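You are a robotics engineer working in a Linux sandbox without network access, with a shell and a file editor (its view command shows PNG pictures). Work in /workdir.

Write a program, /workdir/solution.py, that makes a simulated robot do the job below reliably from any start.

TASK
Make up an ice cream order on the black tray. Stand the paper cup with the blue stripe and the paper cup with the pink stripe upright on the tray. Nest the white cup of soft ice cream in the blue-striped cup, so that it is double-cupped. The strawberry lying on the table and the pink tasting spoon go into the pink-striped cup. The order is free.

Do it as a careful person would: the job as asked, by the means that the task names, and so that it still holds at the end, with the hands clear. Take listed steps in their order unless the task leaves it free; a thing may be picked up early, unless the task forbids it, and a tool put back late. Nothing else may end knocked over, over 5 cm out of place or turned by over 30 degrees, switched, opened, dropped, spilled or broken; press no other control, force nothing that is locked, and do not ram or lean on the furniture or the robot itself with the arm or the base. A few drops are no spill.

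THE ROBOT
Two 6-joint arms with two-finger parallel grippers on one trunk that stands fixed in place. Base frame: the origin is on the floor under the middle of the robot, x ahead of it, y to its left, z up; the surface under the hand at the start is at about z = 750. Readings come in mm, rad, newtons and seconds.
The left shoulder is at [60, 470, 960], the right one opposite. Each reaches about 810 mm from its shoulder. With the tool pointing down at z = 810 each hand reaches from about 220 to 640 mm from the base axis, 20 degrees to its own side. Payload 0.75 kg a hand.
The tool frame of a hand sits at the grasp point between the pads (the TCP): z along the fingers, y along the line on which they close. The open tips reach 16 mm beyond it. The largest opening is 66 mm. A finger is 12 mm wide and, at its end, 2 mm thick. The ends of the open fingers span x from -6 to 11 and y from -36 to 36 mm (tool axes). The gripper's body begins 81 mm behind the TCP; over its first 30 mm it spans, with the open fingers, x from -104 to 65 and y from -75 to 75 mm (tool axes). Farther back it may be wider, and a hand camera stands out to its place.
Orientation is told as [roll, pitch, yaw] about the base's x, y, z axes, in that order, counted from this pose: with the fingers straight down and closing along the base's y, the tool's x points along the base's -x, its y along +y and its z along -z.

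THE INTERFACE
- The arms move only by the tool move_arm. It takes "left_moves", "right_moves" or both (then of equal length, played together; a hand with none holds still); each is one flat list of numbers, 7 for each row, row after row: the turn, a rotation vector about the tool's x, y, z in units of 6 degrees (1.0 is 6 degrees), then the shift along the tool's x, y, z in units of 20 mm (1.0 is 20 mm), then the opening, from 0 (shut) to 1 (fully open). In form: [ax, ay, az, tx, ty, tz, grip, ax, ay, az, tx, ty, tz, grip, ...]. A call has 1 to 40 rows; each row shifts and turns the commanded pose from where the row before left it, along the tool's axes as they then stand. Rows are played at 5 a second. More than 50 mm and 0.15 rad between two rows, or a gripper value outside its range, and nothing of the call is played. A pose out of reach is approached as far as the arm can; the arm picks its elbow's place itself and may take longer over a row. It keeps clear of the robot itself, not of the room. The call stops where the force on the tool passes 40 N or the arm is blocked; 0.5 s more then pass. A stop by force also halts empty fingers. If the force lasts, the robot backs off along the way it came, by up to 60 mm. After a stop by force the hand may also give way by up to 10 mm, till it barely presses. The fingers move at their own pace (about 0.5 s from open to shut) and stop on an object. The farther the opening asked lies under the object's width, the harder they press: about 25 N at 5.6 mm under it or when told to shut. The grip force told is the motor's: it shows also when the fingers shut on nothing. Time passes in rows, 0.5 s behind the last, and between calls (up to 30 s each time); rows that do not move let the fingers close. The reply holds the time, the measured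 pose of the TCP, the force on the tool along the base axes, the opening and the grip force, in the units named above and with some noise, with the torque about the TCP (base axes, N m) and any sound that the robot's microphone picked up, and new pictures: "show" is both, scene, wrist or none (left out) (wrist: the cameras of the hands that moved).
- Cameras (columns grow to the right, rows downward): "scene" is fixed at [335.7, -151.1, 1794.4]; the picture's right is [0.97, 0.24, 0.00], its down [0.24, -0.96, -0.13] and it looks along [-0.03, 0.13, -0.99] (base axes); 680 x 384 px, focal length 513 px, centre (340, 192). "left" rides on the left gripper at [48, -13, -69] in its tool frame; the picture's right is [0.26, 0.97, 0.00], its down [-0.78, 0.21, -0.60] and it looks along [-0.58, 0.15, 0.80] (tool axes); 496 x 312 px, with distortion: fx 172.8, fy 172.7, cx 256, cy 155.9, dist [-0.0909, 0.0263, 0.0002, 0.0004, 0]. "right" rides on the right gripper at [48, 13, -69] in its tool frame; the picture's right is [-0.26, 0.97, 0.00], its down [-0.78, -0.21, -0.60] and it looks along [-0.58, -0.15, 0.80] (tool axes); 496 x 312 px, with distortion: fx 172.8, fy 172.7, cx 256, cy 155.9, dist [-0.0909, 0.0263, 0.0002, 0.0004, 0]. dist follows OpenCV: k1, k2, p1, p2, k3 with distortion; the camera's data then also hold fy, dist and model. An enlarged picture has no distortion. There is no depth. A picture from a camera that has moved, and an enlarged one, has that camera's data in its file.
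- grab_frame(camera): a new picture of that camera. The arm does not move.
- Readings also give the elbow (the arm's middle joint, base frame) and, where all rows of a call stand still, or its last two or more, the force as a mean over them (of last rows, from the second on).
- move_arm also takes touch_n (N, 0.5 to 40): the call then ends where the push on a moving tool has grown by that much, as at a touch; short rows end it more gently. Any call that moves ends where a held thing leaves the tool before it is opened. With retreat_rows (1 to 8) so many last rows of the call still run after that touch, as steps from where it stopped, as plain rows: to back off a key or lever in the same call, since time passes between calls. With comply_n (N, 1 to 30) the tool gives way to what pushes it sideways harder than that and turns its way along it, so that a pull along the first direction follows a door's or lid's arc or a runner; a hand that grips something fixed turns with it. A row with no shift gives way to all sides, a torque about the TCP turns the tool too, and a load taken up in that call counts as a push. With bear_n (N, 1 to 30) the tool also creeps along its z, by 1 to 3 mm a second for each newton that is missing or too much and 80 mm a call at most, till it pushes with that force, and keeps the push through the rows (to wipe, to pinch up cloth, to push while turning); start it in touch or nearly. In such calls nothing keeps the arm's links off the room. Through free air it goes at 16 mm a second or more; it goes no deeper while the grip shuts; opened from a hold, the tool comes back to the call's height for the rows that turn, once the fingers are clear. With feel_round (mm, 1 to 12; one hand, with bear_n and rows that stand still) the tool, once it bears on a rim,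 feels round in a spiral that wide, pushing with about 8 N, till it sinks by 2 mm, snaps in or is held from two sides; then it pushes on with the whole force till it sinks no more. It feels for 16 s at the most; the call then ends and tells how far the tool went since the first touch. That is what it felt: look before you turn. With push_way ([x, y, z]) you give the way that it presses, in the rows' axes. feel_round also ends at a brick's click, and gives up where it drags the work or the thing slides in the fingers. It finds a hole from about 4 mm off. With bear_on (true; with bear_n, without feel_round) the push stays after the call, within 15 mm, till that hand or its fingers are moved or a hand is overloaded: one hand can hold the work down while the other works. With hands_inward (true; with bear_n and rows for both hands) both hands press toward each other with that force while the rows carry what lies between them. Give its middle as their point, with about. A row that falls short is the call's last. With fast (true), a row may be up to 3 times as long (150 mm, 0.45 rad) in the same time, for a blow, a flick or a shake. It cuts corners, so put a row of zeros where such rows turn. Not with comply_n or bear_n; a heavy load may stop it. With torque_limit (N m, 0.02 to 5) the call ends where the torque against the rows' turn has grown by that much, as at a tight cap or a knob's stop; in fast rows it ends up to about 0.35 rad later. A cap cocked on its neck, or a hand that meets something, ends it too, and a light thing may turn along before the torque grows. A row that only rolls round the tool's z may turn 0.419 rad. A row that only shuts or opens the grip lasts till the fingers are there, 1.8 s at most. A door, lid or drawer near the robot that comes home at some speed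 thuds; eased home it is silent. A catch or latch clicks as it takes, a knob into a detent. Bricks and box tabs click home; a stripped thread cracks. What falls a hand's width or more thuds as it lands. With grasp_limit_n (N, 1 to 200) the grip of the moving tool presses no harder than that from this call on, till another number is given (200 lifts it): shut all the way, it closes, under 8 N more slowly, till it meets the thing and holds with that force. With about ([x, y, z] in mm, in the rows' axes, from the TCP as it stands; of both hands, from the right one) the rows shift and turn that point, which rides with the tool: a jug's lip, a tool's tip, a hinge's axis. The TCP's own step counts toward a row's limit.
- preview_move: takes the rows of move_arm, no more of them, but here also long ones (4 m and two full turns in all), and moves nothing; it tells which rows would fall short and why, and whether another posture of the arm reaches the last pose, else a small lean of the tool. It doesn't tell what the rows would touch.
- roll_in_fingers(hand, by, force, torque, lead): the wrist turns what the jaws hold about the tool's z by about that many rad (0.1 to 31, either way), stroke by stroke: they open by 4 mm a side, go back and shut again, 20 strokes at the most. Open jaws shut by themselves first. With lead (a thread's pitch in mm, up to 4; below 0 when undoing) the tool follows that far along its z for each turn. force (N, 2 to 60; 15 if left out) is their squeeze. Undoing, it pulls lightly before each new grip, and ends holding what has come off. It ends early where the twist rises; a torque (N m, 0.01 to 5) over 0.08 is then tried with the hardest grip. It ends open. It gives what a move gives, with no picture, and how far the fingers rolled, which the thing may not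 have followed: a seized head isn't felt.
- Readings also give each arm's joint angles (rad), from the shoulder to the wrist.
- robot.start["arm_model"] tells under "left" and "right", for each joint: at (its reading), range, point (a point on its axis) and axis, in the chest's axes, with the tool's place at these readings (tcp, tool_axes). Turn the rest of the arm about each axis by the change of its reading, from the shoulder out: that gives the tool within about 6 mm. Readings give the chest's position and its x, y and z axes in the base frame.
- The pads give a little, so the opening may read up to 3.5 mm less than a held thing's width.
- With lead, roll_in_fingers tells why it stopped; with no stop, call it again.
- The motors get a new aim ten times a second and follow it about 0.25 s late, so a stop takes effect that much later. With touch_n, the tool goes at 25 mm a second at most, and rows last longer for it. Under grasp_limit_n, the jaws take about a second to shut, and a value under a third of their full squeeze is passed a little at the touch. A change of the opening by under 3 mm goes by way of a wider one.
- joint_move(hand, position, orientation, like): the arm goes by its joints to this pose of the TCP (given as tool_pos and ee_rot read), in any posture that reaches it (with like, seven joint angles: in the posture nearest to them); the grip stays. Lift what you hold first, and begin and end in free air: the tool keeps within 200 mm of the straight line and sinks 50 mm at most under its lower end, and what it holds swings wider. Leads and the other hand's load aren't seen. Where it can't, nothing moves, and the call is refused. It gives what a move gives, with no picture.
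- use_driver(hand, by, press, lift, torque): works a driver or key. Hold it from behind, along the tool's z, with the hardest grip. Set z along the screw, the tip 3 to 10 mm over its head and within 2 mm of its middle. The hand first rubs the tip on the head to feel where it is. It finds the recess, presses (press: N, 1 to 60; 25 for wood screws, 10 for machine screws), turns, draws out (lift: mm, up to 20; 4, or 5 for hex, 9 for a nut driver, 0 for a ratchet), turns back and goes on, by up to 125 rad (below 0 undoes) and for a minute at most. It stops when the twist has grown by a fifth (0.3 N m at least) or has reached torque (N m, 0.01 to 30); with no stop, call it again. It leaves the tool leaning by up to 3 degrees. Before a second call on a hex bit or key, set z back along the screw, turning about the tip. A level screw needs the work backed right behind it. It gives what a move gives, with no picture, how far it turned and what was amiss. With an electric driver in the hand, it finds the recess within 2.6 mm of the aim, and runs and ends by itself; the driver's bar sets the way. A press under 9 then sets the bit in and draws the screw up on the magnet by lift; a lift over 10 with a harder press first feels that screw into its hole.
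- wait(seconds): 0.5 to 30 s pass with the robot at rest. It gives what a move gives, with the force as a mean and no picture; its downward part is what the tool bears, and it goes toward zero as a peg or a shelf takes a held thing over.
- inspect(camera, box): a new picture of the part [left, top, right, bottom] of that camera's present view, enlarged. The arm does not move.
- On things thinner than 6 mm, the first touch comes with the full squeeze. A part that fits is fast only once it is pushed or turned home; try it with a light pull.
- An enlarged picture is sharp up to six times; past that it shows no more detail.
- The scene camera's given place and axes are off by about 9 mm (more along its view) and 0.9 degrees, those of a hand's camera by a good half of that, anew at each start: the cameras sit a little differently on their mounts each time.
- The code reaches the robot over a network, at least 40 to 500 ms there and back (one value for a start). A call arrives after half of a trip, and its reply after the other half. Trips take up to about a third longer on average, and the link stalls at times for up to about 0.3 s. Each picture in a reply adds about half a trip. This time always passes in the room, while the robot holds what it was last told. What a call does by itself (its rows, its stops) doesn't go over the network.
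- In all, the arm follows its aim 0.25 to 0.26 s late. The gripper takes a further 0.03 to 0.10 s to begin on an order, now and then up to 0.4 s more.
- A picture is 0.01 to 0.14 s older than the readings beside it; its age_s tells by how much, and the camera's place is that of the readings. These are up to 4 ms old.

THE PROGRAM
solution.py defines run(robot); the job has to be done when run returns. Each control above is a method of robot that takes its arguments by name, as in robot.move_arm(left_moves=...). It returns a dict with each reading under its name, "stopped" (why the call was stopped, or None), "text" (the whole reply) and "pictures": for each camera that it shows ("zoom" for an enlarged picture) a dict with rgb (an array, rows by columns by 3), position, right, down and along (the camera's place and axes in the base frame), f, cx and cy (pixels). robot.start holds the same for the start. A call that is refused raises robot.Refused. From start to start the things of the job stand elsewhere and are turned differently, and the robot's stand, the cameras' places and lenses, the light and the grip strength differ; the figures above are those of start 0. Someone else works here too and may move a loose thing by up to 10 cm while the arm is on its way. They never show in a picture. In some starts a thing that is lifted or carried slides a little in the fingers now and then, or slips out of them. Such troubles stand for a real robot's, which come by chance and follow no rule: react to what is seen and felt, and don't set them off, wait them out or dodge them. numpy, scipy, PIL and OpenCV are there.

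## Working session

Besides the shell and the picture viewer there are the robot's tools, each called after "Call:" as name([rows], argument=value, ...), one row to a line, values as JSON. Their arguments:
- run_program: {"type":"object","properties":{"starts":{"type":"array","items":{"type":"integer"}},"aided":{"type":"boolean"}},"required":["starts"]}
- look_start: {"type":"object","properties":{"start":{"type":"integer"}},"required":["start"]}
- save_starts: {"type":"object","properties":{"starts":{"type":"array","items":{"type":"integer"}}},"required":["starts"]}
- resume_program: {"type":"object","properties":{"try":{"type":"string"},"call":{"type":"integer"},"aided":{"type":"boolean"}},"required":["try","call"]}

Start 0 reads:
clock: 0.0
left_tool_pos: [328.4, 132.0, 1007.5]
left_ee_rot: [0.008, 0.007, -0.002]
left_contact_force: [-0.4, -0.3, 0.4]
left_ft_torque: [0.04, 0.01, -0.02]
left_opening: 66.2
left_gripper_force: 0.0
left_joint angles: [0.899, 0.262, 0.0, 1.4, 0.0, 1.492, 0.897]
left_elbow: [142.4, 364.2, 1233.7]
right_tool_pos: [274.5, -93.8, 1084.8]
right_ee_rot: [-0.01, 0.007, 0.0]
right_contact_force: [0.2, 0.4, 0.8]
right_ft_torque: [0.03, -0.01, 0.04]
right_opening: 65.9
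right_gripper_force: 0.1
right_joint angles: [1.052, 0.281, 0.0, 1.114, 0.0, 1.761, 1.052]
right_elbow: [131.6, -348.6, 1233.2]
chest position: [-0.0, 0.0, 960.0]
chest axes: [[1.0, -0.0002, 0.0], [0.0002, 1.0, 0.0], [0.0, 0.0, 1.0]]
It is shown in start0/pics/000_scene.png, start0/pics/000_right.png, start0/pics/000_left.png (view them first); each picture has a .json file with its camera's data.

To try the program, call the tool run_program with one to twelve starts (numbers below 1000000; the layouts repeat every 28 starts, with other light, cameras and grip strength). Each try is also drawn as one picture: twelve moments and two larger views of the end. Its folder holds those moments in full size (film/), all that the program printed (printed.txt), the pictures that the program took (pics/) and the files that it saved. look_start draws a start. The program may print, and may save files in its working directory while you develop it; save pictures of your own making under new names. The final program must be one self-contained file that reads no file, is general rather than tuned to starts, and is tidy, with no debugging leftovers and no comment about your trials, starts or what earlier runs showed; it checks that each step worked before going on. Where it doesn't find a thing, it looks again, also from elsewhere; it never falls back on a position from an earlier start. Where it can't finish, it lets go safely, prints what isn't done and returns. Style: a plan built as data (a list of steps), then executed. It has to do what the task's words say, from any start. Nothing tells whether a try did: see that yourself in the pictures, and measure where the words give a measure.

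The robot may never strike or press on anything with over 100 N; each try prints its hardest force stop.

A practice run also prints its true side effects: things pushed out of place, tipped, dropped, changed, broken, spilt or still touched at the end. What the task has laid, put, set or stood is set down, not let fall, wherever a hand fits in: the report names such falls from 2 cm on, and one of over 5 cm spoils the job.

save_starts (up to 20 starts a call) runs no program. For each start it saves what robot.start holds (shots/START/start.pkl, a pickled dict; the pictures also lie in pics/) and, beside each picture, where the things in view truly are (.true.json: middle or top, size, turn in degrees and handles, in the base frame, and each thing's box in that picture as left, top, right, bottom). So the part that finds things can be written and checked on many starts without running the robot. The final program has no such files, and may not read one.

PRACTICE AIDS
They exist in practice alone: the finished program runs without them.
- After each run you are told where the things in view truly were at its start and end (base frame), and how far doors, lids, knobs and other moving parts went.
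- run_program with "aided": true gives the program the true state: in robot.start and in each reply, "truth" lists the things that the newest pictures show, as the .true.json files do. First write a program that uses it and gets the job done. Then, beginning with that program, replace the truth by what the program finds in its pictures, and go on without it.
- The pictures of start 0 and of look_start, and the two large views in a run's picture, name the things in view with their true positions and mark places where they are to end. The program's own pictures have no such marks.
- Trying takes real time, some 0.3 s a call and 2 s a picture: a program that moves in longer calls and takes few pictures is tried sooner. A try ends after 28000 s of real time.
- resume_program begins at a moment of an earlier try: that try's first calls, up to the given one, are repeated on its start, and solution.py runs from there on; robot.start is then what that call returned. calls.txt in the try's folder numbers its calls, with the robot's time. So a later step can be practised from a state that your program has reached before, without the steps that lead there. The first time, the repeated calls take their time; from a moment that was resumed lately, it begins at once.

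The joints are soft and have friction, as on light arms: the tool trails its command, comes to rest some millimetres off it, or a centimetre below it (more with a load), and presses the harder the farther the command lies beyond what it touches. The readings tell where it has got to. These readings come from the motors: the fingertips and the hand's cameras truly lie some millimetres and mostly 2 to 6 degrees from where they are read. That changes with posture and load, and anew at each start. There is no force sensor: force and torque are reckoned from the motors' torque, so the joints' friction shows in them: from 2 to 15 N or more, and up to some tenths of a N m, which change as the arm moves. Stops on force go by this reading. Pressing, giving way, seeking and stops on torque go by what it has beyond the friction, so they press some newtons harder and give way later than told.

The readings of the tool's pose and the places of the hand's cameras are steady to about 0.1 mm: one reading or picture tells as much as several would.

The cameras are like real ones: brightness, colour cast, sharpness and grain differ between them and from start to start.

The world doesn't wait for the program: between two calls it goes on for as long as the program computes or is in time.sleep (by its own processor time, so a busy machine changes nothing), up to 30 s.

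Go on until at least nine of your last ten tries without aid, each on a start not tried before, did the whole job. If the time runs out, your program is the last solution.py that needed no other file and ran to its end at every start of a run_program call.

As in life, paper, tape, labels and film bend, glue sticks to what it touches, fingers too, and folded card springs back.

```bash
cd /workdir; ls -laR . | head -50; cat start0/pics/*.json; nproc; free -g; python3 -c "import cv2, scipy, numpy, sys; print(cv2.__version__, scipy.__version__, numpy.__version__, sys.version)"; pip list 2>/dev/null
```

```text
.:
total 16
drwxr-xr-x  4 agent agent 4096 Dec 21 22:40 .
drwxr-xr-x 22 root  root  4096 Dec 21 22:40 ..
drwxr-xr-x  2 agent agent 4096 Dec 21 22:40 pics
drwxr-xr-x  3 agent agent 4096 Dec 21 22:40 start0

./pics:
total 8
drwxr-xr-x 2 agent agent 4096 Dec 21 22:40 .
drwxr-xr-x 4 agent agent 4096 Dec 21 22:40 ..

./start0:
total 12
drwxr-xr-x 3 agent agent 4096 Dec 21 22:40 .
drwxr-xr-x 4 agent agent 4096 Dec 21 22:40 ..
drwxr-xr-x 2 agent agent 4096 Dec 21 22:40 pics

./start0/pics:
total 932
drwxr-xr-x 2 agent agent   4096 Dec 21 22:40 .
drwxr-xr-x 3 agent agent   4096 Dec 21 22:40 ..
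-rw-r--r-- 1 agent agent    272 Jan  1  1970 000_left.json
-rw-r--r-- 1 agent agent 263765 Jan  1  1970 000_left.png
-rw-r--r-- 1 agent agent    274 Jan  1  1970 000_right.json
-rw-r--r-- 1 agent agent 229678 Jan  1  1970 000_right.png
-rw-r--r-- 1 agent agent    195 Jan  1  1970 000_scene.json
-rw-r--r-- 1 agent agent 432409 Jan  1  1970 000_scene.png
{"position": [281.0, 118.1, 1076.1], "right": [-0.2539, 0.9671, 0.011], "down": [0.7799, 0.198, 0.5938], "along": [0.5721, 0.1594, -0.8046], "f": 172.8, "cx": 256.0, "cy": 155.9, "fy": 172.7, "dist": [-0.0909, 0.0263, 0.0002, 0.0004, 0], "model": "radial", "age_s": 0.051}{"position": [227.3, -81.4, 1154.9], "right": [0.257, 0.9663, -0.0118], "down": [0.7788, -0.1998, 0.5946], "along": [0.5722, -0.1619, -0.804], "f": 172.8, "cx": 256.0, "cy": 155.9, "fy": 172.7, "dist": [-0.0909, 0.0263, 0.0002, 0.0004, 0], "model": "radial", "age_s": 0.039}{"position": [335.7, -151.1, 1794.4], "right": [0.9695, 0.245, 0.0], "down": [0.2428, -0.9607, -0.1349], "along": [-0.0331, 0.1308, -0.9909], "f": 513.2, "cx": 340.0, "cy": 192.0, "age_s": 0.067}2
               total        used        free      shared  buff/cache   available
Mem:               3           0           3           0           0           3
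Swap:              0           0           0
4.12.0 1.16.1 2.3.5 3.13.15 (main, Aug  5 2026, 12:25:43) [GCC 15.3.0]
```

View /workdir/start0/pics/000_scene.png

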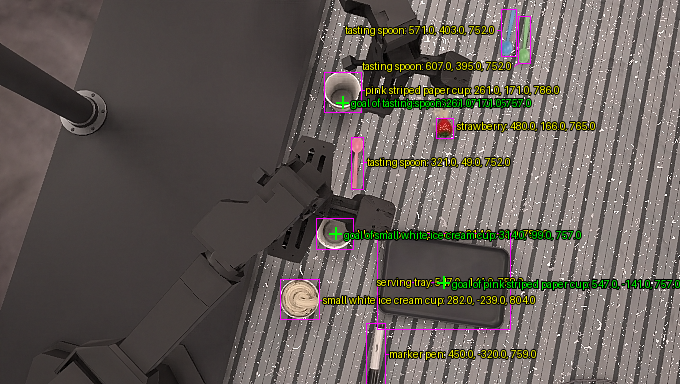

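View /workdir/start0/pics/000_right.png

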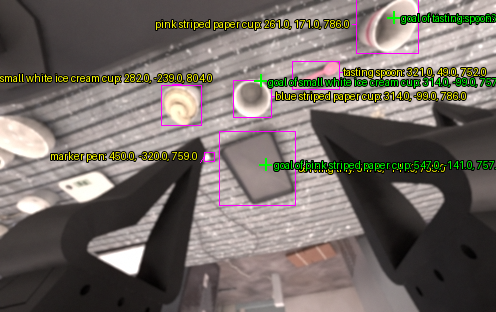

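View /workdir/start0/pics/000_left.png

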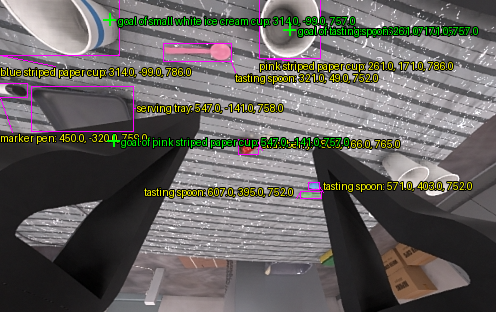

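Call:
save_starts(starts=[0,1,2,3,4,5,6,7,8,9,10,11,12,13,14,15,16,17,18,19])

```text
shots/0: start.pkl, pics/000_scene.true.json, pics/000_right.true.json, pics/000_left.true.json
shots/1: start.pkl, pics/000_scene.true.json, pics/000_right.true.json, pics/000_left.true.json
shots/2: start.pkl, pics/000_scene.true.json, pics/000_right.true.json, pics/000_left.true.json
shots/3: start.pkl, pics/000_scene.true.json, pics/000_right.true.json, pics/000_left.true.json
shots/4: start.pkl, pics/000_scene.true.json, pics/000_right.true.json, pics/000_left.true.json
shots/5: start.pkl, pics/000_scene.true.json, pics/000_right.true.json, pics/000_left.true.json
shots/6: start.pkl, pics/000_scene.true.json, pics/000_right.true.json, pics/000_left.true.json
shots/7: start.pkl, pics/000_scene.true.json, pics/000_right.true.json, pics/000_left.true.json
shots/8: start.pkl, pics/000_scene.true.json, pics/000_right.true.json, pics/000_left.true.json
shots/9: start.pkl, pics/000_scene.true.json, pics/000_right.true.json, pics/000_left.true.json
shots/10: start.pkl, pics/000_scene.true.json, pics/000_right.true.json, pics/000_left.true.json
shots/11: start.pkl, pics/000_scene.true.json, pics/000_right.true.json, pics/000_left.true.json
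shots/12: start.pkl, pics/000_scene.true.json, pics/000_right.true.json, pics/000_left.true.json
shots/13: start.pkl, pics/000_scene.true.json, pics/000_right.true.json, pics/000_left.true.json
shots/14: start.pkl, pics/000_scene.true.json, pics/000_right.true.json, pics/000_left.true.json
shots/15: start.pkl, pics/000_scene.true.json, pics/000_right.true.json, pics/000_left.true.json
shots/16: start.pkl, pics/000_scene.true.json, pics/000_right.true.json, pics/000_left.true.json
shots/17: start.pkl, pics/000_scene.true.json, pics/000_right.true.json, pics/000_left.true.json
shots/18: start.pkl, pics/000_scene.true.json, pics/000_right.true.json, pics/000_left.true.json
shots/19: start.pkl, pics/000_scene.true.json, pics/000_right.true.json, pics/000_left.true.json
```

Call:
save_starts(starts=[20,21,22,23,24,25,26,27])

```text
shots/20: start.pkl, pics/000_scene.true.json, pics/000_right.true.json, pics/000_left.true.json
shots/21: start.pkl, pics/000_scene.true.json, pics/000_right.true.json, pics/000_left.true.json
shots/22: start.pkl, pics/000_scene.true.json, pics/000_right.true.json, pics/000_left.true.json
shots/23: start.pkl, pics/000_scene.true.json, pics/000_right.true.json, pics/000_left.true.json
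shots/24: start.pkl, pics/000_scene.true.json, pics/000_right.true.json, pics/000_left.true.json
shots/25: start.pkl, pics/000_scene.true.json, pics/000_right.true.json, pics/000_left.true.json
shots/26: start.pkl, pics/000_scene.true.json, pics/000_right.true.json, pics/000_left.true.json
shots/27: start.pkl, pics/000_scene.true.json, pics/000_right.true.json, pics/000_left.true.json
```

```bash
cd /workdir; ls -la shots/0 shots/0/pics; cat shots/0/pics/000_scene.true.json; echo; python3 -c "
import pickle
s=pickle.load(open('shots/0/start.pkl','rb'))
for k,v in s.items():
    if k=='pictures':
        for c,p in v.items(): print(c,{a:(b if a!='rgb' else b.shape) for a,b in p.items()})
    else: print(k,':',v)
"
```

```text
shots/0:
total 1692
drwxr-xr-x  3 agent agent    4096 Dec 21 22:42 .
drwxr-xr-x 30 agent agent    4096 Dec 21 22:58 ..
drwxr-xr-x  2 agent agent    4096 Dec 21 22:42 pics
-rw-r--r--  1 agent agent 1716740 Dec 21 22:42 start.pkl

shots/0/pics:
total 864
drwxr-xr-x 2 agent agent   4096 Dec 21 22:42 .
drwxr-xr-x 3 agent agent   4096 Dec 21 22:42 ..
-rw-r--r-- 1 agent agent    272 Jan  1  1970 000_left.json
-rw-r--r-- 1 agent agent 235895 Jan  1  1970 000_left.png
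-rw-r--r-- 1 agent agent   1564 Jan  1  1970 000_left.true.json
-rw-r--r-- 1 agent agent    274 Jan  1  1970 000_right.json
-rw-r--r-- 1 agent agent 210099 Jan  1  1970 000_right.png
-rw-r--r-- 1 agent agent   1512 Jan  1  1970 000_right.true.json
-rw-r--r-- 1 agent agent    195 Jan  1  1970 000_scene.json
-rw-r--r-- 1 agent agent 400141 Jan  1  1970 000_scene.png
-rw-r--r-- 1 agent agent   1599 Jan  1  1970 000_scene.true.json
{"time_s": 0.0, "things": [{"name": "blue striped paper cup", "centre": [314.0, -99.0, 786.0], "size": [69.0, 67.0, 71.0], "yaw": -132.0, "tilt": 0, "foot_top_z": [750.0, 821.0], "box": [316, 218, 353, 249]}, {"name": "serving tray", "centre": [547.0, -141.0, 758.0], "size": [160.0, 250.0, 16.0], "yaw": 96.0, "tilt": 0, "foot_top_z": [750.0, 766.0], "box": [377, 233, 510, 329]}, {"name": "small white ice cream cup", "centre": [282.0, -239.0, 804.0], "size": [69.0, 69.0, 108.0], "yaw": 174.0, "tilt": 0, "foot_top_z": [750.0, 858.0], "box": [280, 279, 319, 319]}, {"name": "pink striped paper cup", "centre": [261.0, 171.0, 786.0], "size": [69.0, 67.0, 71.0], "yaw": -129.0, "tilt": 0, "foot_top_z": [750.0, 821.0], "box": [324, 72, 361, 112]}, {"name": "strawberry", "centre": [480.0, 166.0, 765.0], "size": [39.0, 34.0, 29.0], "yaw": -82.0, "tilt": 0, "foot_top_z": [750.0, 779.0], "box": [436, 118, 453, 138]}, {"name": "tasting spoon", "centre": [321.0, 49.0, 752.0], "size": [108.0, 25.0, 5.0], "yaw": 100.0, "tilt": 0, "foot_top_z": [750.0, 755.0], "box": [351, 137, 363, 189]}, {"name": "tasting spoon", "centre": [571.0, 403.0, 752.0], "size": [108.0, 25.0, 5.0], "yaw": -89.0, "tilt": 0, "foot_top_z": [750.0, 755.0], "box": [501, 9, 516, 56]}, {"name": "marker pen", "centre": [450.0, -320.0, 759.0], "size": [135.0, 20.0, 18.0], "yaw": -85.0, "tilt": 0,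 "foot_top_z": [750.0, 768.0], "box": [366, 323, 385, 384]}, {"name": "tasting spoon", "centre": [607.0, 395.0, 752.0], "size": [108.0, 25.0, 5.0], "yaw": -85.0, "tilt": 0, "foot_top_z": [750.0, 755.0], "box": [518, 16, 530, 63]}]}
stopped : None
text : clock: 0.0
left_tool_pos: [328.4, 132.0, 1007.5]
left_ee_rot: [0.008, 0.007, -0.002]
left_contact_force: [-0.4, -0.3, 0.4]
left_ft_torque: [0.04, 0.01, -0.02]
left_opening: 66.2
left_gripper_force: 0.0
left_joint angles: [0.899, 0.262, 0.0, 1.4, 0.0, 1.492, 0.897]
left_elbow: [142.4, 364.2, 1233.7]
right_tool_pos: [274.5, -93.8, 1084.8]
right_ee_rot: [-0.01, 0.007, 0.0]
right_contact_force: [0.2, 0.4, 0.8]
right_ft_torque: [0.03, -0.01, 0.04]
right_opening: 65.9
right_gripper_force: 0.1
right_joint angles: [1.052, 0.281, 0.0, 1.114, 0.0, 1.761, 1.052]
right_elbow: [131.6, -348.6, 1233.2]
chest position: [-0.0, 0.0, 960.0]
chest axes: [[1.0, -0.0002, 0.0], [0.0002, 1.0, 0.0], [0.0, 0.0, 1.0]]
clock : 0.0
left_tool_pos : [328.4, 132.0, 1007.5]
left_ee_rot : [0.008, 0.007, -0.002]
left_contact_force : [-0.4, -0.3, 0.4]
left_ft_torque : [0.04, 0.01, -0.02]
left_opening : 66.2
left_gripper_force : 0.0
left_joint angles : [0.899, 0.262, 0.0, 1.4, 0.0, 1.492, 0.897]
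left_elbow : [142.4, 364.2, 1233.7]
right_tool_pos : [274.5, -93.8, 1084.8]
right_ee_rot : [-0.01, 0.007, 0.0]
right_contact_force : [0.2, 0.4, 0.8]
right_ft_torque : [0.03, -0.01, 0.04]
right_opening : 65.9
right_gripper_force : 0.1
right_joint angles : [1.052, 0.281, 0.0, 1.114, 0.0, 1.761, 1.052]
right_elbow : [131.6, -348.6, 1233.2]
chest position : [-0.0, 0.0, 960.0]
chest axes : [[1.0, -0.0002, 0.0], [0.0002, 1.0, 0.0], [0.0, 0.0, 1.0]]
scene {'position': array([ 335.7, -151.1, 1794.4]), 'right': array([0.9695, 0.245 , 0.    ]), 'down': array([ 0.2428, -0.9607, -0.1349]), 'along': array([-0.0331,  0.1308, -0.9909]), 'f': 513.2, 'cx': 340.0, 'cy': 192.0, 'age_s': 0.067, 'rgb': (384, 680, 3)}
right {'position': array([ 227.3,  -81.4, 1154.9]), 'right': array([ 0.257 ,  0.9663, -0.0118]), 'down': array([ 0.7788, -0.1998,  0.5946]), 'along': array([ 0.5722, -0.1619, -0.804 ]), 'f': 172.8, 'cx': 256.0, 'cy': 155.9, 'fy': 172.7, 'dist': array([-0.0909,  0.0263,  0.0002,  0.0004,  0.    ]), 'model': 'radial', 'age_s': 0.039, 'rgb': (312, 496, 3)}
left {'position': array([ 281. ,  118.1, 1076.1]), 'right': array([-0.2539,  0.9671,  0.011 ]), 'down': array([0.7799, 0.198 , 0.5938]), 'along': array([ 0.5721,  0.1594, -0.8046]), 'f': 172.8, 'cx': 256.0, 'cy': 155.9, 'fy': 172.7, 'dist': array([-0.0909,  0.0263,  0.0002,  0.0004,  0.    ]), 'model': 'radial', 'age_s': 0.051, 'rgb': (312, 496, 3)}
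arm_model : {'left': {'at': [0.89972, 0.26215, 0.0, 1.39906, 0.00035, 1.49261, 0.89745], 'range': [[-3.05433, 3.05433], [-1.81514, 1.22173], [0.0, 0.0], [0.03491, 3.10669], [-3.05433, 3.05433], [-1.8326, 2.19911], [-3.05433, 3.05433]], 'point': [[60.0, 470.0, -48.1], [60.0, 470.0, 0.0], [60.0, 470.0, 0.0], [144.1, 364.1, 274.3], [268.0, 208.1, 256.3], [329.9, 130.1, 247.3], [329.1, 131.1, 142.5]], 'axis': [[0.0, 0.0, -1.0], [0.7831, 0.6218, 0.0], [0.0, 0.0, 0.0], [0.7831, 0.6218, 0.0], [-0.6193, 0.78, 0.0902], [0.7831, 0.6219, -0.0003], [0.0077, -0.0093, 0.9999]], 'slides': [False, False, False, False, False, False, False], 'tcp': [328.4, 131.9, 47.5], 'tool_axes': [[-1.0, 0.0014, 0.0069], [0.0014, 1.0, 0.0093], [-0.0069, 0.0093, -0.9999]]}, 'right': {'at': [1.05243, 0.28065, 0.0, 1.11317, 0.00052, 1.76121, 1.05208], 'range': [[-3.05433, 3.05433], [-1.81514, 1.22173], [0.0, 0.0], [0.03491, 3.10669], [-3.05433, 3.05433], [-1.8326, 2.19911], [-3.05433, 3.05433]], 'point': [[60.0, -470.0, -48.0], [60.0, -470.0, 0.0], [60.0, -470.0, 0.0], [129.5, -348.1, 271.8], [227.0, -177.1, 307.0], [275.8, -91.6, 324.6], [275.1, -92.8, 219.9]], 'axis': [[0.0, 0.0, 1.0], [-0.8687, 0.4954, 0.0], [0.0, 0.0, 0.0], [-0.8687, 0.4954, 0.0], [0.4877, 0.8551, 0.1762], [-0.8687, 0.4953, 0.0005], [-0.007, -0.0113, -0.9999]], 'slides': [False, False, False, False, False, False, False], 'tcp': [274.5, -93.9, 124.9], 'tool_axes': [[-1.0, 0.0002, 0.0062], [0.0002, 0.9999, -0.0113], [-0.0062, -0.0113, -0.9999]]}}
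```

```bash
cd /workdir; mkdir -p w; cat > mont.py <<'E'
import sys, numpy as np, cv2
def mont(ims, cols, out, sc=1.0, labels=None):
    ims=[cv2.resize(i,None,fx=sc,fy=sc,interpolation=cv2.INTER_AREA if sc<1 else cv2.INTER_CUBIC) if sc!=1 else i.copy() for i in ims]
    h=max(i.shape[0] for i in ims); w=max(i.shape[1] for i in ims)
    rows=(len(ims)+cols-1)//cols
    M=np.zeros((rows*h,cols*w,3),np.uint8)
    for k,i in enumerate(ims):
        if labels: cv2.putText(i,str(labels[k]),(4,16),cv2.FONT_HERSHEY_SIMPLEX,0.5,(0,255,255),1,cv2.LINE_AA)
        M[k//cols*h:k//cols*h+i.shape[0],k%cols*w:k%cols*w+i.shape[1]]=i
    cv2.imwrite(out,M)
if __name__=='__main__':
    out=sys.argv[1]; cols=int(sys.argv[2]); sc=float(sys.argv[3]); fs=sys.argv[4:]
    mont([cv2.imread(f) for f in fs],cols,out,sc,[f.split('/')[-1][:-4] for f in fs])
E
python3 -c "
from mont import *
for a in range(0,28,9):
    r=range(a,min(a+9,28))
    mont([cv2.imread(f'shots/{i}/pics/000_scene.png') for i in r],3,f'w/sc{a}.png',1,list(r))
"
```

```text
(no output)
```

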